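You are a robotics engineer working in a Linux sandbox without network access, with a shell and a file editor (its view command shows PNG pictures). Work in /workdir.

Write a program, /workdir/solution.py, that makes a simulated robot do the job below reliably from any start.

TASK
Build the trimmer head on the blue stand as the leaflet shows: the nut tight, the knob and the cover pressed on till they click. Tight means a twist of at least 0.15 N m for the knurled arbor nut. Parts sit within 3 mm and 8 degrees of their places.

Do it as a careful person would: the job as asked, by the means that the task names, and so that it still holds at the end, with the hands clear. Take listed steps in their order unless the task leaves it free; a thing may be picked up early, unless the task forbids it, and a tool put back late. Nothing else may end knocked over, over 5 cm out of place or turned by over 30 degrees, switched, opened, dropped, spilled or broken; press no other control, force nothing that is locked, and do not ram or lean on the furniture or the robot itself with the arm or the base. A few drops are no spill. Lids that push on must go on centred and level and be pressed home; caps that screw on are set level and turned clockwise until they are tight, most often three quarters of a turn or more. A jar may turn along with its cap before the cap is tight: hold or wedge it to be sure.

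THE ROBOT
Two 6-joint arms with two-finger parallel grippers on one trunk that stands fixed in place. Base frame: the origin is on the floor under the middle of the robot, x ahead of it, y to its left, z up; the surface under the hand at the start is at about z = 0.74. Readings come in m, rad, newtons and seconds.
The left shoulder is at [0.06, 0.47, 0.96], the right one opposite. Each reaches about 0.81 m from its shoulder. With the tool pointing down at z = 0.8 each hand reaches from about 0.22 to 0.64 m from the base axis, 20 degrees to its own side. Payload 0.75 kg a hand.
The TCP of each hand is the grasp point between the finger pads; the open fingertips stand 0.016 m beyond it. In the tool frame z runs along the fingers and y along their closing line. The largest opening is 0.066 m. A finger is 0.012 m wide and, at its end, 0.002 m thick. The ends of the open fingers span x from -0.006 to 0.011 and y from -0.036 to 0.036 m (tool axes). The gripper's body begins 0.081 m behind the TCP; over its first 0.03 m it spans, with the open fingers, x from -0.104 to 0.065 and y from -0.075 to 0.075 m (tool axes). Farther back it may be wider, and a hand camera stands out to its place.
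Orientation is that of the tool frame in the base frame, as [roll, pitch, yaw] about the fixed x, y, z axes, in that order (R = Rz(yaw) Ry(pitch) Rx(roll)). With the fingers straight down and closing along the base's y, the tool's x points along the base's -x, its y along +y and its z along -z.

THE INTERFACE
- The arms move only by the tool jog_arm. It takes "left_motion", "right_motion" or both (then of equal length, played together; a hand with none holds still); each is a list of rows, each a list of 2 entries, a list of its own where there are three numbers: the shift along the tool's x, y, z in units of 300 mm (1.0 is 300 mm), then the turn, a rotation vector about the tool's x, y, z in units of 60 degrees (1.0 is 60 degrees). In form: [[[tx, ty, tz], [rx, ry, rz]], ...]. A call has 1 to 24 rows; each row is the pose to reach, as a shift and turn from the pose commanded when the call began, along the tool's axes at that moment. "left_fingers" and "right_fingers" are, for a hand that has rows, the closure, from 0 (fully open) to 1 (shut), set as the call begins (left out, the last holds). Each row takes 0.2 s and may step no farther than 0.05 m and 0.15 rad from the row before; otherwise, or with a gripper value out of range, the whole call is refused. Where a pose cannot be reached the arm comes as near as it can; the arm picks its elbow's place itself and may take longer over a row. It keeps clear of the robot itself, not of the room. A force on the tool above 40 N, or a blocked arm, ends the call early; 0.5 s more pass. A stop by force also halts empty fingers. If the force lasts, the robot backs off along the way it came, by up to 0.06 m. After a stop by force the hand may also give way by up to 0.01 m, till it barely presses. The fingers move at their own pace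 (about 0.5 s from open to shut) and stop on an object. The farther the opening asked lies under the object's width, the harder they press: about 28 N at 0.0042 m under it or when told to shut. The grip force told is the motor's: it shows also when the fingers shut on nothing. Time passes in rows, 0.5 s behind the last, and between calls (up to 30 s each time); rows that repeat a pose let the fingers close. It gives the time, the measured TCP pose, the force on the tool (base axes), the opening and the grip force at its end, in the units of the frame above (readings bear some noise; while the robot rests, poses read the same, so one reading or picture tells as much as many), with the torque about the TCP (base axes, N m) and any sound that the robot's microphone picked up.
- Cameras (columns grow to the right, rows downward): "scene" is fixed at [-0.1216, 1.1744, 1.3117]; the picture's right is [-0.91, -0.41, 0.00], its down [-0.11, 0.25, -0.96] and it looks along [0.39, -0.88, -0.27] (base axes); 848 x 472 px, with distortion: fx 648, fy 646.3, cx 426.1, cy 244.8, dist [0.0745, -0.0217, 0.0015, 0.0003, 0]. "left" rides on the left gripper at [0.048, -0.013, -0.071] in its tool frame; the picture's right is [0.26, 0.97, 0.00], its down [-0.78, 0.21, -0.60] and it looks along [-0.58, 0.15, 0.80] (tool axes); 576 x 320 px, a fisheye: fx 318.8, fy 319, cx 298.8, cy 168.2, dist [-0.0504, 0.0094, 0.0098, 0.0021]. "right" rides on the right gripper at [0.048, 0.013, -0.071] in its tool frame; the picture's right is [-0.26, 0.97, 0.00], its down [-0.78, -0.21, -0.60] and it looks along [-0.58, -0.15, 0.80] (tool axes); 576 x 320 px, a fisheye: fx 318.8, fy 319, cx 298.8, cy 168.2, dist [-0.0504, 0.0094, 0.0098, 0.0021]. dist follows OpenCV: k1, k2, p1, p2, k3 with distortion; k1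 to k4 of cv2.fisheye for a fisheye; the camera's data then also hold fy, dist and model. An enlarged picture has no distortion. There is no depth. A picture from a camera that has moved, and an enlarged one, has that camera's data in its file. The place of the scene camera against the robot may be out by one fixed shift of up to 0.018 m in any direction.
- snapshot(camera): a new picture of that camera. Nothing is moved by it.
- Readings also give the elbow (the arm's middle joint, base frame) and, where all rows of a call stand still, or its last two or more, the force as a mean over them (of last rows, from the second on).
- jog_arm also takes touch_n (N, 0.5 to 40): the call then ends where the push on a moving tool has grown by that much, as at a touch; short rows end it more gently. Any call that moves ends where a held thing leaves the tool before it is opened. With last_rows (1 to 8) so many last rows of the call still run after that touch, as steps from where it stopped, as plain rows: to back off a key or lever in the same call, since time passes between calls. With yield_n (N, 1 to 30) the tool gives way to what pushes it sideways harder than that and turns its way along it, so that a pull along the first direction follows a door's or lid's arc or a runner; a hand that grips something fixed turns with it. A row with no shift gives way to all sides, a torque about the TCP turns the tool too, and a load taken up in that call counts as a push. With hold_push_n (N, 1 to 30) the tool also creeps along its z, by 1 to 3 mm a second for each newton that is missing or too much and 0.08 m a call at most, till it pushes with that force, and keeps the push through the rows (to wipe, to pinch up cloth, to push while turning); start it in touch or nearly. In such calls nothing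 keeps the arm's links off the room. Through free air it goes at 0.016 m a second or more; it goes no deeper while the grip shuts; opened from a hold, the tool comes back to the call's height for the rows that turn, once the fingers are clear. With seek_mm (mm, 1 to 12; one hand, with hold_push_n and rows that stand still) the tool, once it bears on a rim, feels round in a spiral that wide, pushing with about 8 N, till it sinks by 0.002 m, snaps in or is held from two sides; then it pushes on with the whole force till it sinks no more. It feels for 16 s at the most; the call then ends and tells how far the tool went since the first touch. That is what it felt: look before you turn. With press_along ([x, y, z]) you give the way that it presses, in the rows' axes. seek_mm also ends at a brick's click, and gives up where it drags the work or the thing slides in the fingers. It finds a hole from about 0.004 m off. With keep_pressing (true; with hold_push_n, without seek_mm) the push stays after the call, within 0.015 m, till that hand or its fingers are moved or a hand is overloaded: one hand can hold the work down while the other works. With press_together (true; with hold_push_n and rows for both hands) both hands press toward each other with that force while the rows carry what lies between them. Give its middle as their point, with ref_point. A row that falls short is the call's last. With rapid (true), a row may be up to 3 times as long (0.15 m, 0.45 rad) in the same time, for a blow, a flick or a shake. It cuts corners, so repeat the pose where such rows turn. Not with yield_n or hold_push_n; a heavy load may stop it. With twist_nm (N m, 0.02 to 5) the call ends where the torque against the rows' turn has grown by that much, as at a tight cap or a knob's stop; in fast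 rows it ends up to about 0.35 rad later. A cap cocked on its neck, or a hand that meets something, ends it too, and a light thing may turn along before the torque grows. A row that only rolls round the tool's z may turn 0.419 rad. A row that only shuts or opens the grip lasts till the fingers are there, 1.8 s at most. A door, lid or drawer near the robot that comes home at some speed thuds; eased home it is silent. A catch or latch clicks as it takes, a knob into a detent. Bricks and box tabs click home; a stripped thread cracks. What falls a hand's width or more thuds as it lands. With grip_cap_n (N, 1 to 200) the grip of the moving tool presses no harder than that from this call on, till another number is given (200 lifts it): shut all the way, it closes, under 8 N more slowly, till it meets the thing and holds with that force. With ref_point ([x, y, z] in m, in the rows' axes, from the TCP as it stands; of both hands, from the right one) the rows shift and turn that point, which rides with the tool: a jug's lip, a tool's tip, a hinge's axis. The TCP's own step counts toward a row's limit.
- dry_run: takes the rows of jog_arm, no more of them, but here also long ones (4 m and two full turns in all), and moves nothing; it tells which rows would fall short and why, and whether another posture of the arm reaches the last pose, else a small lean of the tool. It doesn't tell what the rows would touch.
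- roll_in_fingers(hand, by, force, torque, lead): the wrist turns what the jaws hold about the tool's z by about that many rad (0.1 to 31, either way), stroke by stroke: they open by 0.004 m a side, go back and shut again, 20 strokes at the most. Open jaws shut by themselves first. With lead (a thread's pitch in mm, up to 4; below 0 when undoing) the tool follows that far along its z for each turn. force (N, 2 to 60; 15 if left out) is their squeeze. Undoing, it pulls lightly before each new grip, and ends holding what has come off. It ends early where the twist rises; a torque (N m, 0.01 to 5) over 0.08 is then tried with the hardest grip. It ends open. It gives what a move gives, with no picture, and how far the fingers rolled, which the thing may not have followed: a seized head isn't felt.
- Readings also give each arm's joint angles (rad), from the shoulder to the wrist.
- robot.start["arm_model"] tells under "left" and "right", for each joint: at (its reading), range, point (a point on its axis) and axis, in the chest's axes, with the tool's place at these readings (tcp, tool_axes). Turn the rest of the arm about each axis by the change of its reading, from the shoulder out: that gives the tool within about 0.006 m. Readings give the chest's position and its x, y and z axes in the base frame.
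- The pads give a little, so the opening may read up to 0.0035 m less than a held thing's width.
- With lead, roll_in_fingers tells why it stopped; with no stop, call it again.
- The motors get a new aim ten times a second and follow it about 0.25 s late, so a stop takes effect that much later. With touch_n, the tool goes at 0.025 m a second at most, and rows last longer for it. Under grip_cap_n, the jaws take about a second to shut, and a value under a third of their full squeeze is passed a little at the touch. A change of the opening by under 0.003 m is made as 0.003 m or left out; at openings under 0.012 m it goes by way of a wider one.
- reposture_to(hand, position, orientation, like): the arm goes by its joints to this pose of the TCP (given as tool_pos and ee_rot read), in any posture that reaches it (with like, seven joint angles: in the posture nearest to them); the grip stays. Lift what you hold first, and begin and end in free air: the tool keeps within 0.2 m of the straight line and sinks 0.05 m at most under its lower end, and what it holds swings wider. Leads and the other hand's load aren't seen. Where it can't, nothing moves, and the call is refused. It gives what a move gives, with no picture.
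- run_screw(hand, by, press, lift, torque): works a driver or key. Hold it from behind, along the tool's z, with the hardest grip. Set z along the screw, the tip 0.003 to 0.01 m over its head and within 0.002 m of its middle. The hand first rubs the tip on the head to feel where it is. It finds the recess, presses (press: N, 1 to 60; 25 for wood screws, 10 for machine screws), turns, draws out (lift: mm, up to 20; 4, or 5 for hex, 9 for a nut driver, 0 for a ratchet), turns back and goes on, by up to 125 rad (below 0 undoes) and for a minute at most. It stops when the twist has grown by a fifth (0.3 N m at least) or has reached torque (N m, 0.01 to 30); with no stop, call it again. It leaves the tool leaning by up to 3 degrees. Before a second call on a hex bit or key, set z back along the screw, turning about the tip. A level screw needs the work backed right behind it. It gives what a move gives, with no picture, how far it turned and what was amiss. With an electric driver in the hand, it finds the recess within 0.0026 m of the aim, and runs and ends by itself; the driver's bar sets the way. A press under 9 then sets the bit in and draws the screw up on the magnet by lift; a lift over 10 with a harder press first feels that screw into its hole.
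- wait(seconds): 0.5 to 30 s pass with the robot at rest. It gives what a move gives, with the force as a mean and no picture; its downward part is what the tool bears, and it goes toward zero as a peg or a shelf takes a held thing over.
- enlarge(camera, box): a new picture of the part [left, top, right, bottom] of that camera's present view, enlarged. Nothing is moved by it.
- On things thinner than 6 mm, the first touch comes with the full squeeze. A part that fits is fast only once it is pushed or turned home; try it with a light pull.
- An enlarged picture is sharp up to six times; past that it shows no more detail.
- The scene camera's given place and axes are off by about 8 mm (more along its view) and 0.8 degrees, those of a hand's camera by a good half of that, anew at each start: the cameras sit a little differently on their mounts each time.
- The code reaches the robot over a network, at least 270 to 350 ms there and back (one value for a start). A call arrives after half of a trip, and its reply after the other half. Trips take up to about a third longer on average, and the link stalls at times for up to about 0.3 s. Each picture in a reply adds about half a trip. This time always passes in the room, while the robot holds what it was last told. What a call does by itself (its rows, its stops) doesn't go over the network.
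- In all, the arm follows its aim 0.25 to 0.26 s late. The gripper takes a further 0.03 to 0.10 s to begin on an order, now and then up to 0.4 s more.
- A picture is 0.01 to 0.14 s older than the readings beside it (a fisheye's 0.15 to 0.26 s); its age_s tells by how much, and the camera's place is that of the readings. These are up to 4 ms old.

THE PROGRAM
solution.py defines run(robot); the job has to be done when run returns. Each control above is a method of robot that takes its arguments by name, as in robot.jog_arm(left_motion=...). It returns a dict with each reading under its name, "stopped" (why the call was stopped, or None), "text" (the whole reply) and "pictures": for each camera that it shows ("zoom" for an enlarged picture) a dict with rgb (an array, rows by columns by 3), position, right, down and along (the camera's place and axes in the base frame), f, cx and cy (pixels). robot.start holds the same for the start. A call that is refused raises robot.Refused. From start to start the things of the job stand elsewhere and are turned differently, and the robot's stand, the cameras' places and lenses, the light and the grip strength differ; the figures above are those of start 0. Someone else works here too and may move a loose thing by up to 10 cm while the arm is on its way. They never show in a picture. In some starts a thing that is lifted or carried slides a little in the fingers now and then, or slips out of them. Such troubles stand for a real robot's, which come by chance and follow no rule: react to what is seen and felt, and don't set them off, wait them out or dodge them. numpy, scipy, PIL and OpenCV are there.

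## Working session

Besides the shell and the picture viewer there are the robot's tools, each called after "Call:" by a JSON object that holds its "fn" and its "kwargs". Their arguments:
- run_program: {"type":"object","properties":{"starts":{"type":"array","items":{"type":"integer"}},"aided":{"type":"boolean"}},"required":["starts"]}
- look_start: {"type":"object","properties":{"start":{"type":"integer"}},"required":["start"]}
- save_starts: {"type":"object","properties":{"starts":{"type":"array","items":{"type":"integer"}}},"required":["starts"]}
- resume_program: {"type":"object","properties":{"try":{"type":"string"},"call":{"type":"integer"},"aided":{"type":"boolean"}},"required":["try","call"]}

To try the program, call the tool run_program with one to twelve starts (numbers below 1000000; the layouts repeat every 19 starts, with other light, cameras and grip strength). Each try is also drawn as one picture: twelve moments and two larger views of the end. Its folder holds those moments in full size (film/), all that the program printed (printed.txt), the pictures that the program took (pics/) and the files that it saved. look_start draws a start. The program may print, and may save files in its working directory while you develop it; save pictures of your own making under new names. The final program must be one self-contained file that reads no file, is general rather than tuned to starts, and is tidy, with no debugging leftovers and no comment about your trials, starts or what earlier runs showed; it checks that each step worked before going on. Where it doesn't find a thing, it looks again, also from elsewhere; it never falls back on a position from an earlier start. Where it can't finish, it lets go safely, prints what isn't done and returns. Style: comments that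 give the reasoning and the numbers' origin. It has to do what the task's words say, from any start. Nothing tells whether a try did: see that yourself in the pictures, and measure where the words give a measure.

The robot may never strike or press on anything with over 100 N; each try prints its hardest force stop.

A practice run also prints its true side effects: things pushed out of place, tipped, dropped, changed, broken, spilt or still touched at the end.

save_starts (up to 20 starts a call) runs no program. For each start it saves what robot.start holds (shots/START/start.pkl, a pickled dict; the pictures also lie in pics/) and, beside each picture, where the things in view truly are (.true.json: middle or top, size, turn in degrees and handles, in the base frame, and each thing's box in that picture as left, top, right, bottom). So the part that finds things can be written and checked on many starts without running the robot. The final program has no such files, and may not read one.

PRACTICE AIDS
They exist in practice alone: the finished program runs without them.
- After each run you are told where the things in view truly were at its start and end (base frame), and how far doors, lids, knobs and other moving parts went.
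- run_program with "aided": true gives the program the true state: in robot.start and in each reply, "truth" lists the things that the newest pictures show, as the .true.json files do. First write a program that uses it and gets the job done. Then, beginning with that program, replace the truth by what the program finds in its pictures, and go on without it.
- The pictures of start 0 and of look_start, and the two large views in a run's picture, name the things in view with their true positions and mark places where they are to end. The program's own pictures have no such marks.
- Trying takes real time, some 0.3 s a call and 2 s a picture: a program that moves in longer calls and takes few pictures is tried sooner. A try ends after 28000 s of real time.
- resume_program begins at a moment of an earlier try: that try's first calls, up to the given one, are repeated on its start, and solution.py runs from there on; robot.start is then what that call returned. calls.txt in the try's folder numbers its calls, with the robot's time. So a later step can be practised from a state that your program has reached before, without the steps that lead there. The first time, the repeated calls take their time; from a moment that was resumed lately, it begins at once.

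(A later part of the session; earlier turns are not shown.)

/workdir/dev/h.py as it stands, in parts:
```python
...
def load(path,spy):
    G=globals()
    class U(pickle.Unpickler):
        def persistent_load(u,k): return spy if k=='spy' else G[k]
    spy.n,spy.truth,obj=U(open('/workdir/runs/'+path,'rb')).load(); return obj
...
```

```bash
cd /workdir && cat src/70_bench.py src/40_calibrate.py; cat lg.sh; cat mock.py
```

```text
# --------------------------------------------------------------- what lies on the bench

LEAFLET = [HOUSING, WASHER, NUT, EYELET, EYELET, SPRING, SPOOL, KNOB, COVER]
RIVALS = {NUT: [EYELET], EYELET: [NUT], WASHER: [SPRING]}   # whose picture a model may also fit
# The stand is looked at from these (distance, turn, lean), which move every joint.
CALIBRATION_VIEWS = [(0.26, 0, 0), (0.22, -1.1, -0.15), (0.24, -0.6, 0.2),
                     (0.22, 0, -0.4), (0.24, 0.6, 0.2), (0.22, 1.1, -0.15)]


class Thing:
    """A part, or the stand with what sits on it, and where it was last seen."""

    def __init__(self, shape):
        self.shape = shape
        self.T = self.near = None   # its pose, or while that is unknown, a point near it
        self.ends = 0.0             # the evidence so far that its ends are as T has them
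        self.fast = False           # it has clicked, or is tight
        self.failures = 0           # to seat it with the present grip
        self.missed = []            # hand poses at which it could not be gripped

    @property
    def middle(self):
        return self.shape.middle(self.T)

    def lose(self, T):
        self.T, self.near, self.ends = None, self.shape.middle(T), 0.0

    def told_apart(self, T, before, view, screens):
        """Of the poses that look like T, the one that agrees with the pose before. Where this
        view hardly shows which end is which, the earlier ones decide."""
        shape = self.shape
        if shape.ends_alike:
            T = shape.flipped(T) if T[:3, 2] @ before[:3, 2] < 0 else T
            tumbled = between(T[:3, 2], before[:3, 2]) > 40 * DEG
            # A clear view of an end gives 30 to 50.
            self.ends = min(self.ends, 20) * (not tumbled) + end_evidence(view, shape, T, screens)
            if self.ends < 0:
                T, self.ends = shape.flipped(T), -self.ends
        return T if shape.either_end else shape.nearest(T, before)


class Bench:
    """Finds the things with the hand cameras, and keeps the hands clear of them."""

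    def __init__(self, robot):
        self.arms = [Arm(robot, side) for side in ("left", "right")]
        self.busy = None            # the arm that is not parked
        self.head = Thing(Head([(STAND, np.eye(4))]))
        self.loose = [Thing(shape) for shape in LEAFLET]
        self.boards, self.battens = [], []
        self.outline = np.zeros((0, 3))     # points round all that was seen of the work

    @property
    def holder(self):
        return next((arm for arm in self.arms if arm.load), None)

    def lying(self):
        return [thing for thing in [self.head] + self.loose if all(thing is not arm.load for arm in self.arms)]

    def known(self, but=None):
        return [(thing.shape, thing.T) for thing in self.lying() if thing.T is not None and thing is not but]

    def members(self, but=None):
        return [(shape, self.head.T @ T) for shape, T in self.head.shape.members
                if self.head.T is not None and shape is not but]

    def terrain(self, but=None, more=()):
        return Terrain([*self.boards, *self.battens, *self.known(but), *more], self.outline)

    def on_head(self, point):
        return self.head.T is not None and norm((point - self.head.middle)[:2]) < STAND.radius + 0.01

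    def levels(self, thing, point):
        """The heights on which a thing that is seen near this point may rest."""
        if thing is self.head:
            return [TABLE]
        if self.on_head(point):
            return list(TABLE + np.arange(0, self.head.shape.height + 0.004, 0.008))
        return [TABLE, BOARD_TOP] + [BOARD_TOP + BATTEN.height] * (thing.shape is WASHER)

    def note(self, thing, T):
        thing.T = T
        rim = np.array([thing.shape.radius * flat(k * np.pi / 6) for k in range(12)])
        self.outline = np.vstack([self.outline, thing.middle + rim])

    # --- getting about

    def nearest_arm(self, point):
        return min(self.arms, key=lambda arm: (arm.load is not None, arm.distance(point)))

    def park(self):
        if self.busy:
            self.busy.travel(self.busy.parked(), self.terrain())
        self.busy = None

    def move(self, arm, T):
        """One arm works at a time; the other waits by its shoulder."""
        if self.busy is not arm:
            self.park()
        self.busy = arm
        arm.travel(T, self.terrain())

    def hover(self, arm, T):
        """Moves to T, or as far above it as is needed to be clear of everything."""
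        self.move(arm, arm.drawn_in(raised(T, arm.headroom(T[None], self.terrain())[0]), 0.585))
        if not arm.load:
            arm.grip(OPEN)

    # --- finding

    def get_bearings(self):
        """Finds the stand and calibrates both arms on it."""
        sightings, fingers, stay = [], {}, 0
        for arm in self.arms:
            fingers[arm] = self.find_fingers(arm)
            for distance, turn, lean in CALIBRATION_VIEWS * 3:
                if self.head.T is None:
                    self.find_stand(arm)
                    stay += 1
                self.hover(arm, arm.gaze(self.head.middle, distance, turn, lean))
                view = arm.look(self.head.middle, 0.09)
                # Before its calibration an arm may be wrong by 3 cm.
                ray = unit(self.head.middle - view.eye[:3, 3])
                guesses = [shift(*ray * error) @ self.head.T for error in np.linspace(-0.03, 0.03, 13)]
                fit = search(view, STAND, guesses, 0.04, (0.02, 0.06), arm.screens())
                if fit.score < STAND.sure:
                    self.head.lose(self.head.T)
                    continue
                sightings.append((arm, arm.q, inv(view.eye) @ fit.T, stay))
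                misfits = calibrate(sightings, fingers)
                self.outline = self.outline[:0]
                self.note(self.head, arm.eye() @ sightings[-1][2])
                good = [s for s, misfit in zip(sightings, misfits) if misfit < 1.6 * MM]
                if sum(s[0] is arm for s in good) >= len(CALIBRATION_VIEWS):
                    sightings = good
                    break
            else:
                raise Trouble(f"the {arm.side} camera's views of the stand do not agree")
        calibrate(sightings, fingers)

    def find_fingers(self, arm):
        """The black fingers need a light background, so the hand tries several places."""
        for lean, y in product((0.2, -0.2), (0.13, 0.2, 0.05, 0.27)):
            self.hover(arm, pose(hand_down(0.35 * arm.mirror, lean), (0.33, -y * arm.mirror, TABLE + 0.29)))
            fit = fit_fingers(arm)
            if fit.score > 0.6:
                return fit.T
        raise Trouble(f"the {arm.side} camera does not make out its fingers")

    def find_stand(self, arm):
        """Scans the middle of the table, with an arm that need not be calibrated yet."""
        targets = [np.array([x, y, TABLE]) for x in (0.45, 0.33) for y in (0, -0.2, 0.2)]
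        for target in [self.head.near] * (self.head.near is not None) + targets:
            self.hover(arm, arm.gaze(target, 0.42, off=0.36))
            clues = sorted(arm.glance().clues(STAND), key=lambda clue: 0.6 * norm(clue[1] - target) - clue[0])
            for _, point in clues[:2]:
                view, levels = arm.look(point, 0.11), TABLE + np.linspace(-0.045, 0.045, 11)
                fit = identify(view, self.head.shape, point, 0.05, levels, arm.screens())
                if fit.score > STAND.sure and fit.count > 150:
                    return self.note(self.head, fit.T)
        raise Trouble("the stand is nowhere to be seen")

    def glance_at(self, point, turn, distance=0.38):
        arm = self.nearest_arm(point)
        self.hover(arm, arm.gaze(np.r_[point[:2], TABLE], distance, turn, -0.15, off=0.42))
        return arm.glance()

    def survey(self):
        """Finds the boards, which lie to either side of the stand, and then the parts."""
        glances = []
        for side in 1, -1:
            target = beside = self.head.middle + [0, 0.22 * side, 0]
            for count, turn in enumerate((0, -0.7, 0.7, -0.35, 0.35), 1):
                glances.append(self.glance_at(target, turn))
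                lead, T = find_board(glances, self.head.middle, side)
                if lead > 0.4 and count >= 3:
                    break
                # What a glance misses lies behind the fingers, nearer to the robot.
                target = T[:3, 3] if lead > 0.08 else beside - [0.1, 0, 0]
            if lead > 0.2:
                self.boards.append((BOARD, T))
                self.outline = np.vstack([self.outline, apply(T, BOARD.skin[::41])])
        self.follow_clues(glances)
        for shape, T in self.known():
            if shape is WASHER and shape.middle(T)[2] > BOARD_TOP + 5 * MM and self.boards:
                board = min((at for _, at in self.boards), key=lambda at: norm((at - T)[:3, 3]))
                self.battens = [(BATTEN, pose(board[:3, :3], (*T[:2, 3], BOARD_TOP)))]

    def find_missing(self):
        """Looks where a lost thing was last seen, then all over the work, from ever other sides."""
        for thing in self.lying():
            targets = [T[:3, 3] for _, T in self.boards]
            targets += [np.mean(self.outline, 0) + [x, y, 0] for x in (-0.08, 0.08) for y in (0, -0.35, 0.35)]
            for turn, target in product((0, -0.9, 0.9), [thing.near] * (thing.near is not None) + targets):
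                if thing.T is None:
                    self.follow_clues([self.glance_at(target, turn)])
            if thing.T is None:
                raise Trouble(f"the {thing.shape.name} is nowhere to be seen")

    def follow_clues(self, glances):
        """Takes a close look at the likeliest patches of each missing thing's colour."""
        terrain = self.terrain()

        def promise(thing, strength, point):
            astray = max(terrain.outside[terrain.cells(point)] - 0.04, 0)
            nearby = 0 if thing.near is None else max(0.2 - norm((point - thing.near)[:2]), 0)
            return strength - 3 * astray + nearby

        # Big things first: once they are known, they give no false clues to small ones.
        for thing in sorted(self.lying(), key=lambda thing: -thing.shape.radius):
            clues = [(promise(thing, *clue), clue[1]) for glance in glances if thing.T is None
                     for clue in glance.clues(thing.shape, self.known())]
            if thing.T is None and thing.near is not None and self.on_head(thing.near):
                clues.append((0.15, self.head.T[:3, 3] + 0.045 * UP))    # grey on grey gives no clue
            tried = []
            for chance, point in sorted(clues, key=lambda clue: -clue[0]):
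                if thing.T is not None or chance < 0.02 or len(tried) > len(glances) // 2 + 2:
                    break
                if all(norm(point - other) > 0.015 for other in tried):
                    tried.append(point)
                    self.examine(thing, point)

    def examine(self, thing, point):
        arm, shape = self.nearest_arm(point), thing.shape
        self.hover(arm, arm.gaze(point, 0.17 + shape.extent))
        radius, levels = max(0.025, 0.85 * shape.radius), self.levels(thing, point)
        view, screens = arm.look(point, shape.extent + radius), arm.screens() + self.known()
        fit = identify(view, shape, point, radius, levels, screens)
        middle = shape.middle(fit.T)
        known_already = any(other.colour == shape.colour and norm(other.middle(T) - middle) < 0.009
                            for other, T in self.known() + self.members())
        if fit.score < shape.sure or known_already:
            return
        if all(identify(view, rival, middle, 0.006, levels, screens).evidence < fit.evidence
               for rival in RIVALS.get(shape, ())):
            self.note(thing, settled(view, shape, fit.T, levels[:3], screens))

    # --- looking again

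    def see(self, arm, thing, radius):
        """Measures a thing's pose anew from where the arm is; someone may have moved it."""
        shape, levels, others = thing.shape, self.levels(thing, thing.middle), self.known(thing)
        if thing is self.head:
            guests = [(guest, inv(thing.T) @ T) for guest, T in others if self.on_head(T[:3, 3])]
            others = [(other, T) for other, T in others if not self.on_head(T[:3, 3])]
            shape = Head(shape.members, guests)
        view, screens = arm.look(shape.middle(thing.T), shape.extent + radius), arm.screens() + others
        fit = search(view, shape, [thing.T], radius, (0.004, 0.05), screens)
        if not arm.load:    # a part in the hand hides too much of what shows the turn
            fit = best_turned(view, shape, fit, screens, 10)
        if fit.score < shape.sure + 0.15:
            anew = identify(view, shape, shape.middle(thing.T), radius + 0.015, levels, screens)
            if anew.score > fit.score + 0.05 and anew.evidence > 0.8 * fit.evidence:
                fit = anew
        if fit.score < shape.sure - 0.08:
            thing.lose(thing.T)
            raise Trouble(f"the {shape.name} is not where it was")
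        T = thing.told_apart(fit.T, thing.T, view, screens)
        self.note(thing, settled(view, shape, T, levels[:3], screens))

    def see_member(self, arm, shape):
        """Measures the head's pose by one of its parts, which sits on it with some play."""
        place = self.head.shape.place(shape)
        T = self.head.T @ place
        view = arm.look(shape.middle(T), shape.extent + 0.004)
        fit = search(view, shape, [T], 3 * MM, (MM, 0.02), arm.screens() + self.members(shape))
        if fit.score > shape.sure:
            self.head.T = fit.T @ inv(place)

    def see_held(self, arm):
        """Measures how the part lies in the fingers; it may have slid, or swung between the pads."""
        shape, T = arm.load.shape, arm.tips() @ arm.hold
        view, screens = arm.look(shape.middle(T), shape.extent + 0.008), arm.screens()[:1]
        pivot = arm.tips() @ shift(z=-4 * MM)
        guesses = [pivot @ pose(rot([0, angle, 0]), (0, 0, z)) @ inv(pivot) @ T
                   for angle in np.linspace(-0.6, 0.6, 13) for z in (0, 4 * MM)]
        fit = search(view, shape, [T], 4 * MM, (2 * MM, 0.05), screens)
        if fit.score < shape.sure + 0.2:
            swung = search(view, shape, guesses, 8 * MM, (3 * MM, 0.08), screens)
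            fit = swung if swung.evidence > fit.evidence else fit
        if fit.score > shape.sure - 0.15:
            arm.hold = inv(arm.tips()) @ arm.load.told_apart(fit.T, T, view, screens)

    def inspect(self, thing, radius=0.015):
        arm = self.nearest_arm(thing.middle)
        on_head = self.on_head(thing.middle)
        if on_head and self.busy and not self.busy.load and self.busy.distance(thing.middle) < 0.66:
            arm = self.busy
        self.hover(arm, arm.gaze(self.head.middle, 0.22, lean=-0.1) if on_head else
                   arm.gaze(thing.middle, 0.17 + thing.shape.extent))
        if on_head and thing is not self.head:
            before = self.head.T
            self.see(arm, self.head, 0.015)
            thing.T = self.head.T @ inv(before) @ thing.T
        self.see(arm, thing, radius)

    def see_before(self, arm, thing, T, back):
        """Looks at a thing from as near to the hand's working pose T as has it in sight, so that
        the arm's errors are the same in seeing and in working."""
        poses = np.array([T @ shift(z=-back - more) for more in (0, 0.03, 0.06, 0.1)]
                         + [arm.gaze(thing.middle, 0.2)])
        poses = np.array([arm.drawn_in(at, 0.585) for at in lifted(poses, arm.headroom(poses, self.terrain()))])
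        camera = inv(arm.tips()) @ arm.eye()
        free = free_pixels(arm.lens, camera, [(Fingers(OPEN), np.eye(4))])
        points = apply(thing.T, thing.shape.lumps[0][::5])
        seen = sampled(free, np.array([fisheye(arm.lens, at @ camera, points) for at in poses])).mean(1)
        away = np.linalg.norm((poses - T)[:, :3, 3], axis=1) + [0, 0, 0, 0, 0.2]
        self.hover(arm, poses[np.argmax(np.minimum(seen, 0.7) - away + arm.postures(poses)[2])])
        self.see(arm, thing, 0.008)


# ----------------------------------------------------------------------- calibration

def fit_fingers(arm):
    """The open fingertips' pose in the frame of the hand's camera, which may sit 2 to 3 cm
    from its usual place. So near, that changes the perspective, hence a second search."""
    view = arm.look(apply(arm.tips(), [0, 0, -0.028]), 0.039)
    view.eye = MOUNTS[arm.side]
    fit = Fit(TIP)
    for spread in 0.03, 0.012:
        tip = fit.T[:3, 3]
        guesses = [shift(*tip + error * unit(tip - view.eye[:3, 3])) for error in np.linspace(-spread, spread, 21)]
        fit = search(view, Fingers(arm.width), guesses, spread, (0.005, 0.01), tries=8)
    fit.T = inv(view.eye) @ fit.T
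    return fit


def calibrate(sightings, fingers):
    """Finds each arm's joint offsets and camera mount from sightings of the level stand.

    A sighting is (arm, joint readings, the stand's pose in the camera's frame, stay); those
    of one stay show the stand at one place. Gives each sighting's misfit in metres."""
    arms = list(fingers)
    stays = sorted({stay for *_, stay in sightings})
    guess = [np.r_[arm.offsets, gap(MOUNTS[arm.side], arm.mount)] for arm in arms]
    for stay in stays:
        T = [arm.eye(q) @ C for arm, q, C, s in sightings if s == stay][-1]
        guess.append([T[0, 3], T[1, 3], heading(T[:, 0])])

    def misfits(x):
        for arm, d in zip(arms, x[:12 * len(arms)].reshape(-1, 12)):
            arm.offsets, arm.mount = d[:6].copy(), nudged(MOUNTS[arm.side], d[6:])
            arm.fingertips = arm.mount @ fingers[arm]
        places = dict(zip(stays, x[12 * len(arms):].reshape(-1, 3)))
        misses = []
        for arm, q, C, stay in sightings:
            seen, (px, py, turn) = arm.eye(q) @ C, places[stay]
            turn = heading(seen[:, 0]) + wrap(turn - heading(seen[:, 0]), np.pi)
            misses.append(gap(shift(px, py, TABLE) @ spin(turn), seen))
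        return np.array(misses)

    def residuals(x):
        # Spreads: of a fit to one picture, of the joints' errors, of the mounts, of the fingers.
        parts = [(misfits(x) / [4e-4, 4e-4, 4e-4, 0.0025, 0.0025, 0.02]).ravel()]
        for arm, d in zip(arms, x[:12 * len(arms)].reshape(-1, 12)):
            parts += [d / np.repeat([0.04, 0.04, 0.008, 0.008], 3),
                      gap(TIP, arm.fingertips) / np.repeat([6e-4, 0.006], 3)]
        return np.concatenate(parts)

    x = least_squares(residuals, np.concatenate(guess), loss="soft_l1", f_scale=1.5, x_scale=0.01).x
    return np.linalg.norm(misfits(x)[:, :3], axis=1)

#!/bin/bash
# lg.sh run start from to [exclude regex]
awk -F'[][ ]' -v a=$3 -v b=$4 '$2>=a && $2<=b' runs/$1_start$2/log.txt | grep -v -E "${5:-travel}" | sed 's/  */ /g; s/\[ /[/g; s/ \]/]/g' | cut -c1-${W:-170}
import dv,sys,pickle,time,traceback
G=dv.load_src(); globals().update({k:v for k,v in G.items() if not k.startswith('__')})
from truth import truth
np.set_printoptions(precision=3,suppress=True,linewidth=200)
class Mock:
    class Refused(Exception): pass
    def __init__(s,n):
        s.start=pickle.load(open(f'shots/{n%19}/start.pkl','rb')); s.A={k:Arm(s,k) for k in('left','right')}; s.t=0; s.calls=0; s.w={'left':OPEN,'right':OPEN}; s.closew=.02
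    def reply(s,stop=None):
        r=dict(text='',stopped=stop); s.calls+=1
        for k,a in s.A.items():
            T=a.tool(a.q)[0]; r.update({k+'_tool_pos':T[:3,3],k+'_ee_rot':Rotation.from_matrix(T[:3,:3]).as_euler('xyz'),k+'_joint angles':np.insert(a.q,2,0),k+'_contact_force':[0,0,0],k+'_moment':[0,0,0],k+'_gripper_width':s.w[k],k+'_finger_force':0})
        return r
    def to(s,a,T):
        q,st=a.solve(T[None]); q=q[0]
        if st[0]>.6055 or (q<a.limits[:,0]).any() or (q>a.limits[:,1]).any(): print('UNREACH',q,st)
        a.aim=q; m,h=a.dead_band(q); a.q=np.clip(a.q,q-m-h,q-m+h)
    def reposture_to(s,hand,position,orientation,like):
        s.to(s.A[hand],pose(Rotation.from_euler('xyz',orientation).as_matrix(),position)); return s.reply()
    def jog_arm(s,**k):
        side='left' if 'left_motion' in k else 'right'; a=s.A[side]; B=P=a.tool(a.aim)[0]; f=3 if k.get('rapid') else 1
        assert 1<=len(k[side+'_motion'])<=24
        for t,r in k[side+'_motion']:
            T=B@pose(rot(np.array(r)*np.pi/3),np.array(t)*.3); d=gap(P,T); P=T
            if norm(d[:3])>.05*f or norm(d[3:])>.15*f: print('ROW',d)
            q0=a.aim; s.to(a,T); s.t+=.2
            if np.abs(a.aim-q0)[:5].max()>.35: print('JUMP',q0,a.aim)
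        s.t+=.9
        if side+'_fingers' in k: c=k[side+'_fingers']; s.w[side]=OPEN*(1-c) if c<1 else s.closew
        if 'twist_nm' in k and len(k[side+'_motion'])<8: a.aim=a.q.copy(); return s.reply('torque grew')
        return s.reply()
class J(Job):
    def get_bearings(s):
        free=[s.head]+s.loose
        for t in truth(s.n):
            n=t['name'].split()[-1]; c=np.array(t['centre'])
            if n=='board': s.boards.append((slab('board',222,182,9),shift(c[0],c[1],TABLE)@spin(t['yaw']*DEG)))
            for th in free:
                if th.shape.name==n and th.T is None:
                    R=rot(UP*t['yaw']*DEG)@((ON_Y if n=='eyelet' and np.ptp(t['foot_top_z'])>.015 else ON_X)[s.n>18] if t['tilt']>60 else np.eye(3))
                    if t['tilt']>60: R=pickle.load(open('lying.pkl','rb'))[s.n%19]
                    z=t['foot_top_z'][0]; z=TABLE if z<.7415 and not 3<t['tilt']<60 else .757 if n=='washer' else BOARD_TOP
                    s.note(th,th.shape.centred(R,np.r_[c[:2],z+th.shape.drop(R)])); break
        s.outline=np.vstack([s.outline]+[apply(T,sh.skin[::41]) for sh,T in s.boards])
    def survey(s): pass
    def see(s,*a): pass
    def see_held(s,*a): pass
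    def see_member(s,*a): pass
    def d(s,arm,T): q,st,_=arm.postures(T[None]); return f'{arm.side[0]}{between(-T[:3,2],UP)/DEG:.0f}°{st[0]*100:.0f}'
    def insert(s,arm,place): print('>'+s.d(arm,place@inv(arm.hold))[1:],end=''); Job.insert(s,arm,place)
    def set_down(s,arm,place):
        print('_'+s.d(arm,place@inv(arm.hold))[1:],end=''); p=arm.load; Job.set_down(s,arm,place); p.T=place
    def tighten(s,nut,loose): s.arms[0].robot.closew=.019; Job.tighten(s,nut,loose); nut.fast=True
    def shove(s,arm,T,o,h,way): print(f' [shove {s.d(arm,T)} {way[:2]}]',end=''); Job.shove(s,arm,T,o,h,way)
_pick=Plan.pick
def pick(p,*x):
    arm,grasp,T=r=_pick(p,*x); print(f' {p.shape.name[:3]}:{J.d(0,arm,T)}'+('n' if grasp.opening-grasp.width<.01 else '')+({.018:'F',.02:'E'}.get(round(grasp.width,4),'')),end=''); arm.robot.closew=grasp.width-.001; return r
Plan.pick=pick
def press(a): a.clicks+=1
Arm.press=press
def tinit(s,m): Exception.__init__(s,m); print(f' !{m[:40]}!',end='')
Trouble.__init__=tinit
if __name__=='__main__':
  for n in map(int,sys.argv[1:]):
    r=Mock(n); j=J(r); j.n=n; t=time.time(); print(n,end=':')
    try: j.build(); j.park()
    except Trouble as e: pass
    print(f'  T={r.t:.0f} calls={r.calls} cpu={time.time()-t:.0f}',flush=True)
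```

```bash
cd /workdir && ls runs | tail -15; grep -n -i -E "trouble|does not reach|no way" runs/039_start1154/log.txt | head -20; W=260 ./lg.sh 039 1154 0 100000 | head -150 | tail -90
```

```text
038_start964
038_start965
038_start967
039_start1140
039_start1142
039_start1145
039_start1146
039_start1147
039_start1149
039_start1150
039_start1152
039_start1153
039_start1154
039_start1156
039_start1158
120:[134 369] ## !134 e is no way to take the ho!
125:[138 384] ## !138 e is no way to take the ho!
130:[142 398] ## !142 e is no way to take the ho!
135:[146 413] ## !146 e is no way to take the ho!
140:[150 428] ## !150 e is no way to take the ho!
145:[154 443] ## !154 e is no way to take the ho!
150:[158 458] ## !158 e is no way to take the ho!
152:[160 471] LINE  shover40[-79  70] hou:l44 !125 housing is not where it wa! !134 e is no way to take the ho! !138 e is no way to take the ho! !142 e is no way to take the ho! !146 e is no way to take the ho! !150 e is no way to take the ho! !154 e is no way to take the ho! !158 e is no way to take the ho!
[1 2] anchor [12. -266.8 51.9 1. -1.1 -0.2] 1.9 s
[2 4] anchor [47.9 -355.2 -22.5 1.3 -0.4 0.2] 2.4 s
[5 13] fits fin0.83/225 fin0.83/225
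[6 13] glance pic 2
[8 19] fits sta0.74/620 sta0.80/651
[9 19] calib sta0.81/617 [0.]
[11 23] calib sta0.79/629 [0.3 0.3]
[13 26] calib sta0.80/642 [0.3 0.3 0.3]
[15 30] calib sta0.81/614 [0.2 0.4 0.3 0.3]
[17 34] calib sta0.79/633 [0.2 0.4 0.3 0.3 0.2]
[19 38] calib sta0.77/621 [0.3 0.5 0.3 0.3 0.1 0.2]
[24 56] fits fin0.80/264 fin0.80/264
[25 56] calib sta0.82/583 [0.2 0.5 0.3 0.4 0.1 0.2 0.]
[27 62] calib sta0.78/626 [0.3 0.5 0.3 0.3 0.1 0.2 0.2 0.2]
[29 66] calib sta0.80/641 [0.3 0.5 0.2 0.3 0.1 0.2 0.2 0.1 0.1]
[31 71] calib sta0.83/595 [0.3 0.5 0.2 0.3 0.1 0.2 0.2 0.2 0.2 0.2]
[33 75] calib sta0.81/625 [0.3 0.5 0.2 0.3 0.1 0.2 0.3 0.3 0.2 0.2 0.4]
[35 79] calib sta0.82/618 [0.3 0.5 0.2 0.3 0.1 0.2 0.3 0.3 0.2 0.3 0.5 0.2]
[35 79] calib [0.3 0.5 0.2 0.3 0.1 0.2 0.3 0.3 0.2 0.3 0.5 0.2]
[39 93] glance pic 17
[41 98] glance pic 18
[43 105] glance pic 19
[46 116] glance pic 20
[48 121] glance pic 21
[50 128] glance pic 22
[52 134] examine [420. -260. 757.] cov0.87/434 yes
[55 145] examine [736. 170. 765.] hou0.40/514 hou0.80/463 yes
[58 158] examine [508. -122. 765.] spo0.73/454 yes
[60 162] examine [298. -214. 755.3] kno0.84/162 yes
[62 167] examine [432. -72. 746.5] was0.52/176 was0.50/178 spr0.67/204 spr0.69/208 NO
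[66 181] examine [636. 300. 746.5] was0.88/176 spr0.13/203 spr0.13/207 spr0.19/125 spr0.17/132 yes
[69 196] examine [428. -88. 759.] spr0.66/200 spr0.70/209 yes
[72 209] examine [554. 194. 755.] eye0.37/195 eye0.29/144 NO
[74 217] examine [612. 266. 755.] eye0.84/180 nut0.30/75 nut0.38/82 yes
[76 222] examine [554. 194. 755.] eye0.24/165 eye0.25/138 NO
[78 230] examine [598. 186. 755.] eye0.82/181 nut0.29/81 nut0.44/77 yes
[80 235] examine [556. 194. 753.] nut0.83/154 eye0.21/171 eye0.30/143 yes
[80 235] boards [(array([222., 182.]), array([650., 216.]), 58), (array([222., 182.]), array([424., -176.]), 58)] []
[82 244] see l sta0.82/611 sta0.81/636 d [-0.2 -0.3 -0.1 -0. 0.1 -0.3] 
[82 244] ## shover40[-79 70]
[87 260] see r sta0.74/416 sta0.75/432 d [0.5 0.6 0.7 0. 0. -0.2] 
[100 292] lower |[0.6 0.7 17.7] F-2 |[1.2 0.6 17.4] F2 |[0.5 -0.1 14.3] F1 |[0.8 0.7 14.4] F2 |[1.1 1. 12.6] F2 |[1.1 1.1 11.3] F0 |[1.3 1.6 10.1] F1 |[0.6 0.1 5.9] F2 |[-0.1 0.8 3.7] F2 |[0.2 0.8 1.1] F2 |[-0.2 -0.2 -1.5] F3
[101 293] grip 41.6 33.4 [1.5 0.7 0.6]
[102 296] tips [538.8 24.7 759.7] F [8.7 -3.4 2.2] w 41.6
[103 297] tips [535.3 26.9 759.5] F [8.4 -4.8 0.7] w 41.9
[104 299] tips [529.8 32.6 759.5] F [7.8 -8. -0.9] w 41.9
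[105 300] tips [517.7 43.3 759.4] F [5.5 -10.8 3.1] w 41.7
[106 302] tips [509.9 50.3 759.4] F [8.2 -6.3 0.5] w 41.9
[107 303] tips [498.5 59.7 759.3] F [7.9 -9.2 3.1] w 41.6
[108 304] tips [492.5 65.5 759.2] F [10.1 -6.7 -0.4] w 41.9
[109 306] tips [473.8 79.5 759.1] F [5.8 -8.2 0.] w 41.9
[110 307] tips [460.8 89.1 759.1] F [1.6 -13.7 1.5] w 41.7
[111 308] tips [454.1 95. 758.9] F [0. -13.7 0.8] w 41.6
[112 310] tips [450.7 98.3 759.2] F [2.7 2.8 3.9] w 41.3
[118 328] see l sta0.76/609 sta0.76/614 d [-1.7 -3.5 -0.6 -0. -0.1 -3.5] 
[118 328] dragged [-89.8 69.9 -0.6]
[120 331] see l sta0.74/609 sta0.74/615 d [-0.1 -0.1 0.1 -0. 0. -0.3] 
[122 336] see l hou0.82/460 hou0.82/460 d [-0.2 0. 0.5 -0.1 -0. -0.1] 
[122 336] ## hou:l44
[125 346] ## !125 housing is not where it wa!
[125 346] see l hou0.04/419 hou0.12/388 hou0.08/335 hou0.12/361 hou0.12/196 hou0.12/251 d LOST 
[128 356] glance pic 41
[130 360] examine [768. 96. 765.] hou0.61/494 hou0.79/508 yes
[132 364] see l sta0.74/619 sta0.74/617 d [0.1 -0.1 0.2 -0. -0. -0.1] 
[134 369] see l hou0.79/511 hou0.79/511 d [-0.7 -0. -0.3 -0. 0.1 -0.] 
[134 369] ## !134 e is no way to take the ho!
[136 379] see l sta0.74/612 sta0.74/615 d [0.2 0. -0.1 0. -0. -0.1] 
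[138 384] see l hou0.80/514 hou0.80/514 d [0.2 -0. -0.1 -0. -0. -0.] 
[138 384] ## !138 e is no way to take the ho!
[140 394] see l sta0.73/618 sta0.73/618 d [-0.3 0. -0.1 -0. 0. -0.] 
[142 398] see l hou0.79/509 hou0.79/510 d [-0.3 0.3 -0. -0. 0. 0.] 
[142 398] ## !142 e is no way to take the ho!
[144 408] see l sta0.75/617 sta0.75/617 d [0.1 -0.3 -0.2 -0. -0. 0.2] 
[146 413] see l hou0.79/513 hou0.79/513 d [0.6 -0.5 0.8 -0. -0.1 -0.1] 
[146 413] ## !146 e is no way to take the ho!
[148 423] see l sta0.75/621 sta0.75/621 d [0.1 0.1 0.2 0. 0. -0.2] 
[150 428] see l hou0.78/512 hou0.78/512 d [-0.4 0.2 -0.7 0. 0.1 0.] 
[150 428] ## !150 e is no way to take the ho!
[152 438] see l sta0.75/615 sta0.75/617 d [-0.3 0.4 0.1 0. 0. 0.2] 
[154 443] see l hou0.79/514 hou0.79/514 d [0.2 -0.1 -0.2 0. 0. -0.] 
[154 443] ## !154 e is no way to take the ho!
[156 453] see l sta0.75/613 sta0.75/618 d [0.1 -0.1 -0.3 -0. -0. 0.1] 
[158 458] see l hou0.79/513 hou0.79/513 d [0.2 0.1 0.4 -0. -0. 0.] 
[158 458] ## !158 e is no way to take the ho!
[160 471] LINE shover40[-79 70] hou:l44 !125 housing is not where it wa! !134 e is no way to take the ho! !138 e is no way to take the ho! !142 e is no way to take the ho! !146 e is no way to take the ho! !150 e is no way to take the ho! !154 e is no way to ta
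```

```bash
cd /workdir && grep -n -i -E "trouble|does not reach|no way" runs/039_start1149/log.txt | head -20; ls runs/039_start1154; cat dev/log.py
```

```text
205:[292 766] ## !292 left arm does not reach [ !
215:[312 831] ## !312 left arm does not reach [ !
225:[333 899] ## !333 left arm does not reach [ !
384:[643 1610] LINE  hou:l40 >39+ was:l0 _1 was:r0 >0+ nut:r20 >21 T9.0+ eye:l45F !292 left arm does not reach [ ! eye:l45F !312 left arm does not reach [ ! eye:l45F !333 left arm does not reach [ ! eye:r35F _34 eye:l45F _47 eye:r0 >0+ eye:r0 >1+ spr:r10 >11+ spo:r0 >1+ kno:r10 >11+ cov:r0 >0+
calls.txt
film
film.png
log.txt
o_0005.jpg
o_0005.pkl
o_0008.jpg
o_0008.pkl
o_0009.jpg
o_0009.pkl
o_0011.jpg
o_0011.pkl
o_0013.jpg
o_0013.pkl
o_0015.jpg
o_0015.pkl
o_0017.jpg
o_0017.pkl
o_0019.jpg
o_0019.pkl
o_0024.jpg
o_0024.pkl
o_0025.jpg
o_0025.pkl
o_0027.jpg
o_0027.pkl
o_0029.jpg
o_0029.pkl
o_0031.jpg
o_0031.pkl
o_0033.jpg
o_0033.pkl
o_0035.jpg
o_0035.pkl
o_0052.jpg
o_0052.pkl
o_0055.jpg
o_0055.pkl
o_0058.jpg
o_0058.pkl
o_0060.jpg
o_0060.pkl
o_0062.jpg
o_0062.pkl
o_0066.jpg
o_0066.pkl
o_0069.jpg
o_0069.pkl
o_0072.jpg
o_0072.pkl
o_0074.jpg
o_0074.pkl
o_0076.jpg
o_0076.pkl
o_0078.jpg
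o_0078.pkl
o_0080.jpg
o_0080.pkl
o_0082.jpg
o_0082.pkl
o_0087.jpg
o_0087.pkl
o_0118.jpg
o_0118.pkl
o_0120.jpg
o_0120.pkl
o_0122.jpg
o_0122.pkl
o_0125.jpg
o_0125.pkl
o_0130.jpg
o_0130.pkl
o_0132.jpg
o_0132.pkl
o_0134.jpg
o_0134.pkl
o_0136.jpg
o_0136.pkl
o_0138.jpg
o_0138.pkl
o_0140.jpg
o_0140.pkl
o_0142.jpg
o_0142.pkl
o_0144.jpg
o_0144.pkl
o_0146.jpg
o_0146.pkl
o_0148.jpg
o_0148.pkl
o_0150.jpg
o_0150.pkl
o_0152.jpg
o_0152.pkl
o_0154.jpg
o_0154.pkl
o_0156.jpg
o_0156.pkl
o_0158.jpg
o_0158.pkl
pics
printed.txt
solution.py

# ---- dev logging
import time as _t, traceback as _tb, pickle as _pk
np.set_printoptions(precision=1,suppress=True,linewidth=200)
CAP=2300
class _S: n=0; t=0; truth={}; view=None; k=0; f=None; fits=[]; job=None; pic=0; line=''; text=''
def _log(*a): print(f'[{_S.n} {_S.t:.0f}]',*a,file=_S.f,flush=True)
def _say(s): _S.line+=' '+s; _log('##',s)
def _mm(d): return np.r_[d[:3]*1e3,d[3:]/DEG]
class _Spy:
    def __init__(s,robot): s.r=robot; s.upd(robot.start)
    def upd(s,r):
        _S.t=r.get('time_s',_S.t); seen={}
        for t in r.get('truth') or []: seen.setdefault(t['name'].split()[-1],[]).append(t)
        _S.truth.update(seen)
    def __getattr__(s,n):
        f=getattr(s.r,n)
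        if n in('start','Refused'): return f
        def g(*a,**k):
            if _S.t>CAP: raise RuntimeError('time cap')
            r=f(*a,**k); _S.n+=1; s.upd(r)
            x=[l for l in r['text'].split('\n') if l.startswith('heard')]
            if r['stopped'] or x: _log('  STOP/HEARD',r['stopped'],x)
            return r
        return g
def _err(shape,T):
    ts=_S.truth.get(shape.name)
    if not ts or T is None: return ''
    m=STAND.middle(T) if shape.name=='stand' else shape.middle(T)
    t=min(ts,key=lambda t:norm(m-t['centre'])); return f"err {(m-t['centre'])*1e3} tilt {between(T[:3,2],UP)/DEG:.0f}/{t['tilt']} yaw {heading(T[:,0])/DEG:.0f}/{t['yaw']:.0f}"
def _overlay(tag,shape,T,sc):
    v=_S.view; im=v.rgb[:,:,::-1].copy(); P,D=seen_edges(v,shape,T,sc)
    if len(P):
        uv,n=outline(v,T,P,D); o,c=v.crossings(uv,n,3); ok=(c*np.exp(-.5*(o/1.3)**2)).max(1)>.4
        for p,k in zip(uv,ok): cv2.circle(im,tuple(np.round(p*8).astype(int)),12,(0,255,0) if k else (0,0,255),-1,cv2.LINE_AA,3)
    for c,w in(((0,0,0),4),((0,255,255),2)): cv2.putText(im,f'{_S.n} {tag}',(4,26),0,.9,c,w,cv2.LINE_AA)
    cv2.imwrite(f'o_{_S.n:04d}.jpg',im,[1,85])
    _pk.dump(dict(eye=v.eye,f=v.f,c=v.centre,T=T,name=shape.name,pic=_S.pic,sc=[(getattr(s,'half',s.name),t) for s,t in sc]),open(f'o_{_S.n:04d}.pkl','wb'))
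def _wrap(cls,name,pre=None,post=None):
    f=getattr(cls,name)
    def g(*a,**k):
        st=pre(*a,**k) if pre else None; r=None
        try: r=f(*a,**k); return r
        finally:
            if post: post(st,r,*a,**k)
    setattr(cls,name,g)
_search=search
def search(view,shape,guesses,radius,spreads,screens=(),tries=4):
    f=_search(view,shape,guesses,radius,spreads,screens,tries); _S.fits.append((shape,f,screens)); return f
def _flush():
    if _S.view is not None and _S.fits:
        sh,f,sc=max([x for x in _S.fits if x[0] is _S.fits[0][0]],key=lambda x:x[1].score)
        _overlay(f'{sh.name} {f.score:.2f}',sh,f.T,sc)
    s=' '.join(f'{x[0].name[:3]}{x[1].score:.2f}/{x[1].count}' for x in _S.fits); _S.fits=[]; return s
def _looked(st,r,*a,**k): _S.view=r; _S.pic+=1
def _prelook(*a,**k):
    s=_flush()
    if s: _log('  fits',s)
_wrap(Arm,'look',_prelook,_looked)
def _gl(st,r,*a): _S.pic+=1; _log('  glance pic',_S.pic)
_wrap(Arm,'glance',_prelook,_gl)
_cal=calibrate
def calibrate(s,f):
    m=_cal(s,f); _log('  calib',_flush(),m*1e3); return m
_wrap(Bench,'see',lambda s,a,t,r:t.T,lambda T,r,s,a,t,rad:_log('  see',a.side[0],_flush(),'d',_mm(gap(T,t.T)) if t.T is not None else 'LOST',_err(t.shape,t.T),'ends %.0f'%t.ends if t.ends else ''))
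_wrap(Bench,'examine',None,lambda T,r,s,t,p:_log('  examine',p*1e3,_flush(),'NO' if t.T is None else _err(t.shape,t.T) or 'yes'))
_wrap(Bench,'see_member',lambda s,a,sh:s.head.T@s.head.shape.place(sh),lambda T,r,s,a,sh:_log('  member',_flush(),'d',_mm(gap(T,s.head.T@s.head.shape.place(sh)))))
_wrap(Bench,'see_held',lambda s,a:a.hold,lambda T,r,s,a:_log('  held',_flush(),'d',_mm(gap(T,a.hold)),'w %.1f'%(a.width*1e3),_err(a.load.shape,a.tips()@a.hold) if a.load else ''))
def _d(arm,T): q,st,_=arm.postures(T[None]); return f'{arm.side[0]}{between(-T[:3,2],UP)/DEG:.0f}'
_wrap(Plan,'pick',None,lambda st,r,p,*x:r and _say(f'{p.shape.name[:3]}:{_d(r[0],r[2])}'+{.018:'F',.02:'E'}.get(round(r[1].width,4),'')))
_wrap(Job,'insert',lambda s,a,p:_say('>'+_d(a,p@inv(a.hold))[1:]))
_wrap(Job,'set_down',lambda s,a,p:_say('_'+_d(a,p@inv(a.hold))[1:]))
_wrap(Job,'tighten',lambda s,n,l:_say(f'T{l*1e3:.1f}'))
_wrap(Job,'shove',lambda s,a,T,o,h,way:_say(f'shove{_d(a,T)}{(way[:2]*1e3).astype(int)}'),lambda st,r,s,*a:s.head.T is not None and s.home is not None and _log('  dragged',(s.head.T[:3,3]-s.home)*1e3))
def _mounted(st,r,s):
    if r:
        sh,T=s.head.shape.members[-1]; _log('MOUNTED',sh.name,T[:3,3]*1e3,'tilt %.1f yaw %.1f'%(between(T[:3,2],UP)/DEG,heading(T[:,0])/DEG)); _S.line+='+'
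_wrap(Job,'mount',None,_mounted)
_wrap(Bench,'survey',None,lambda st,r,s:_log('  boards',[(np.array(b.boxes[0][1][:2])*2,T[:2,3]*1e3,round(heading(T[:,0])/DEG)) for b,T in s.boards],[(t['centre'],t['yaw']) for t in _S.truth.get('board',[])]))
def _sunk(st,r,a,T,p,depth,sway,turns): _S.text+=' |%s F%.0f'%((apply(a.tips(),p)-apply(T,p))*1e3,a.force[2])+'*'*(turns>1)
_wrap(Arm,'sink',None,_sunk)
def _low(st,r,a,*x,**k): _log('  lower',_S.text); _S.text=''
_wrap(Arm,'lower',None,_low)
_wrap(Arm,'travel',None,lambda st,r,a,T,t:_log('  travel',a.side[0],T[:3,3]*1e3,'miss',_mm(gap(T,a.tips()))[:3],'drift',(a.drift*1e3).round()))
_wrap(Arm,'grip',None,lambda st,r,a,o,**k:o==0 and _log('  grip %.1f'%(a.width*1e3),a.ff,a.force))
_wrap(Arm,'roll',None,lambda st,r,a,an,ax,*x,**k:_log('  roll %.1f q %.2f'%(an,a.q[5]*a.mirror),r,(a.tips()[:3,3]-ax)*1e3,'M',(a.moment*100).round(),'w %.1f'%(a.width*1e3)))
def _stk(st,r,a,*x,**tw):
    if _S.truth: a.robot.snapshot(camera=a.side); _S.pic+=1; _log('  stroke',r and r[1],_S.truth['nut'][0]['yaw'],_S.truth['nut'][0]['centre'][2])
_wrap(Arm,'stroke',None,_stk)
_wrap(Arm,'read',None,lambda st,r,a,rep:a.__dict__.update(ff=rep[a.side+'_finger_force'],moment=np.array(rep[a.side+'_moment'])))
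_wrap(Arm,'anchor',lambda a,q:(a.tips(),_S.t),lambda st,r,a,q:_log('  anchor',_mm(gap(st[0],a.tips())),'%.1f s'%(_S.t-st[1])))
_wrap(Job,'doubt',lambda s,sh:_say('DOUBT'))
_V=[0]
def _von(*a,**k): _V[0]=1
def _voff(*a,**k): _V[0]=0
_wrap(Arm,'press',_von,_voff); _wrap(Arm,'drag',_von,_voff)
_wrap(Arm,'play',None,lambda st,r,a,*x,**k:_V[0] and _log('    tips',a.tips()[:3,3]*1e3,'F',a.force,'w %.1f'%(a.width*1e3)))
def _tinit(s,m): Exception.__init__(s,m); _say(f'!{_S.n} {m.split(":")[-1][4:30]}!')
Trouble.__init__=_tinit
_run=run
def run(robot):
    _S.f=open('log.txt','w'); c=_t.process_time()
    try: _run(_Spy(robot))
    except Exception: print(''.join(_tb.format_exc().splitlines(True)[-7 if _S.t<CAP else -1:])); _log(_tb.format_exc())
    _log('LINE',_S.line); import re; print(re.sub(r' \w\w\w:[lr]\d+ >\d+( T9.0)?\+','+',_S.line),f'T={_S.t:.0f} n={_S.n} cpu={_t.process_time()-c:.0f}')
```

```bash
cd /workdir && sed -n 195,235p runs/039_start1149/log.txt | cut -c1-600; python3 - <<'E'
import pickle
s=pickle.load(open('shots/0/start.pkl','rb'))
print(s['arm_model']['left']['range'])
E
```

```text
[276 717]   see r sta0.70/698 sta0.70/698 d [ 0.5 -0.5  0.2  0.  -0.  -0.1]  
[277 717]   see r nut0.77/145 d [-0.7 -0.1  1.4 -0.   0.  -0. ]  ends 58
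[277 717] MOUNTED nut [-0. -0. 38.] tilt 0.0 yaw -136.8
[278 723]   travel r [469.9 -87.8 870. ] miss [ 3.7 -3.1 -0.7] drift [ 1. -6.  3.  1. -0.  1.]
[279 723]   see r eye0.79/214 d [ 0.1  0.3 -0.2  0.   0.  -0.1]  ends 5
[279 723] ## eye:l45F
[281 736]   travel r [ 310. -470. 1030.] miss [-1.3 -0.6 -0.3] drift [ 3. -4.  1.  0. -0.  3.]
[283 747]   travel l [507.1 -44.2 775.9] miss [-0.8 -1.7 -4.1] drift [-3. -9.  8. -2. -3.  3.]
[284 747]   see l eye0.70/213 d [ 0.4  4.2  0.1 -0.1 -0.1  2.4]  ends 48
[286 751]   travel l [537.1 -51.8 758.2] miss [ 6.3  4.7 -1.5] drift [  1. -13.  12.  -4.  -5.   5.]
[292 766] ## !292 left arm does not reach [ !
[292 766]   lower  |[-0.1 -1.4 10.4] F1 |[ 1.  -2.2  9.4] F3 |[ 0.3 -2.1  4.9] F3 |[ 1.  -1.9  4.1] F4 |[ 0.7 -2.1  1.1] F3 |[ 0.8 -2.3 -0. ] F3 |[ 0.9 -2.6 -0. ] F3
[294 776]   travel l [ 310.  470. 1030.] miss [ 0.7 -1.2 -1.3] drift [ -1. -13.  10.  -4.  -5.   4.]
[296 784]   travel r [470.7 -83.3 870. ] miss [-3.8  1.6 -0.2] drift [-1.  0. -1.  1.  2.  2.]
[297 784]   see r eye0.81/227 d [-0.8 -4.6 -0.2  0.1  0.1 -2.3]  ends 36
[297 784] ## eye:l45F
[299 798]   travel r [ 310. -470. 1030.] miss [-0.1 -1.6 -2.4] drift [ 2.  0. -3.  1.  2.  3.]
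[301 808]   travel l [506.7 -44.6 775.8] miss [-0.8  0.   0.5] drift [ -1. -11.   9.  -5.  -5.   6.]
[303 809]   see l eye0.74/206 d [ 1.   4.5  0.3 -0.1 -0.1  2.4]  ends 62
[305 814]   travel l [537.3 -52.  758.3] miss [5.4 2.4 0.2] drift [  3. -15.  13.  -7.  -7.   9.]
[312 831] ## !312 left arm does not reach [ !
[312 831]   lower  |[ 0.5 -0.2 11.7] F0 |[ 2.3 -3.7 14. ] F2 |[ 1.5 -2.4 10.3] F2 |[ 1.8 -1.8  9.1] F3 |[ 1.9 -2.7  8. ] F4 |[ 0.8 -2.4  6.2] F3 |[ 2.  -1.5  5. ] F3 |[ 2.4 -1.3  5. ] F3
[314 841]   travel l [ 310.  470. 1030.] miss [ 1.8 -0.4 -2.1] drift [ -1. -15.  11.  -5.  -5.   6.]
[316 848]   travel r [471.  -83.4 870. ] miss [-4.1  3.1 -2.4] drift [-2. -0. -3.  2.  2.  2.]
[317 848]   see r eye0.81/232 d [-1.3 -4.2 -0.3  0.1  0.1 -2.4]  ends 39
[317 848] ## eye:l45F
[319 863]   travel r [ 310. -470. 1030.] miss [ 0.4 -0.8 -0.9] drift [ 1. -0. -2.  1.  2.  3.]
[321 873]   travel l [506.5 -44.4 775.8] miss [-0.5 -2.3  2.4] drift [ -2. -15.  14.  -7.  -5.   9.]
[323 874]   see l eye0.73/211 d [ 1.5  4.2  0.5 -0.1 -0.1  2.3]  ends 56
[325 879]   travel l [537.5 -52.  758.5] miss [4.  4.  1.2] drift [  2. -14.  17.  -8.  -7.  11.]
[333 899] ## !333 left arm does not reach [ !
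[333 899]   lower  |[-0.4 -0.5 13. ] F0 |[ 0.8 -1.6 12.5] F2 |[ 0.4 -0.7  7.9] F3 |[ 0.3 -2.2  6.1] F3 |[ 0.7 -0.7  3.6] F2 |[ 0.4 -1.5  1.1] F2 |[ 0.2 -1.7 -1.5] F1 |[ 1.1 -2.2 -2.5] F0 |[ 1.3 -2.6 -2.5] F0
[335 909]   travel l [ 310.  470. 1030.] miss [-0.1 -1.2 -3.4] drift [ -2. -14.  13.  -7.  -6.   9.]
[337 916]   travel r [471.3 -83.4 870. ] miss [-3.   0.8 -2.3] drift [-2.  1. -2.  1.  3.  2.]
[338 916]   see r eye0.81/223 d [-1.3 -4.1  0.4  0.1  0.1 -2.3]  ends 39
[338 916] ## eye:r35F
[339 928]   travel r [512.3 -46.6 781.7] miss [-3.  -1.4 -3.8] drift [-2.  1. -2.  0.  3.  2.]
[340 928]   see r eye0.66/165 d [-0.9 -1.4 -1.4  0.   0.  -0. ]  ends 17
[342 932]   travel r [535.2 -57.9 757.5] miss [ 0.9 -6.4 -4.2] drift [ 2.  2. -6.  0.  4.  2.]
[347 945]   lower  |[-0.3 -0.6  5.8] F-0 |[-0.8  1.   0.1] F1 |[-0.2  0.3 -2.3] F0 |[ 0.6  2.  -2.3] F2 |[ 0.5  2.  -2.4] F7
[348 946]   grip 17.2 33.0 [6.6 9.1 0.9]
[[-3.05433, 3.05433], [-1.81514, 1.22173], [0.0, 0.0], [0.03491, 3.10669], [-3.05433, 3.05433], [-1.8326, 2.19911], [-3.05433, 3.05433]]
```

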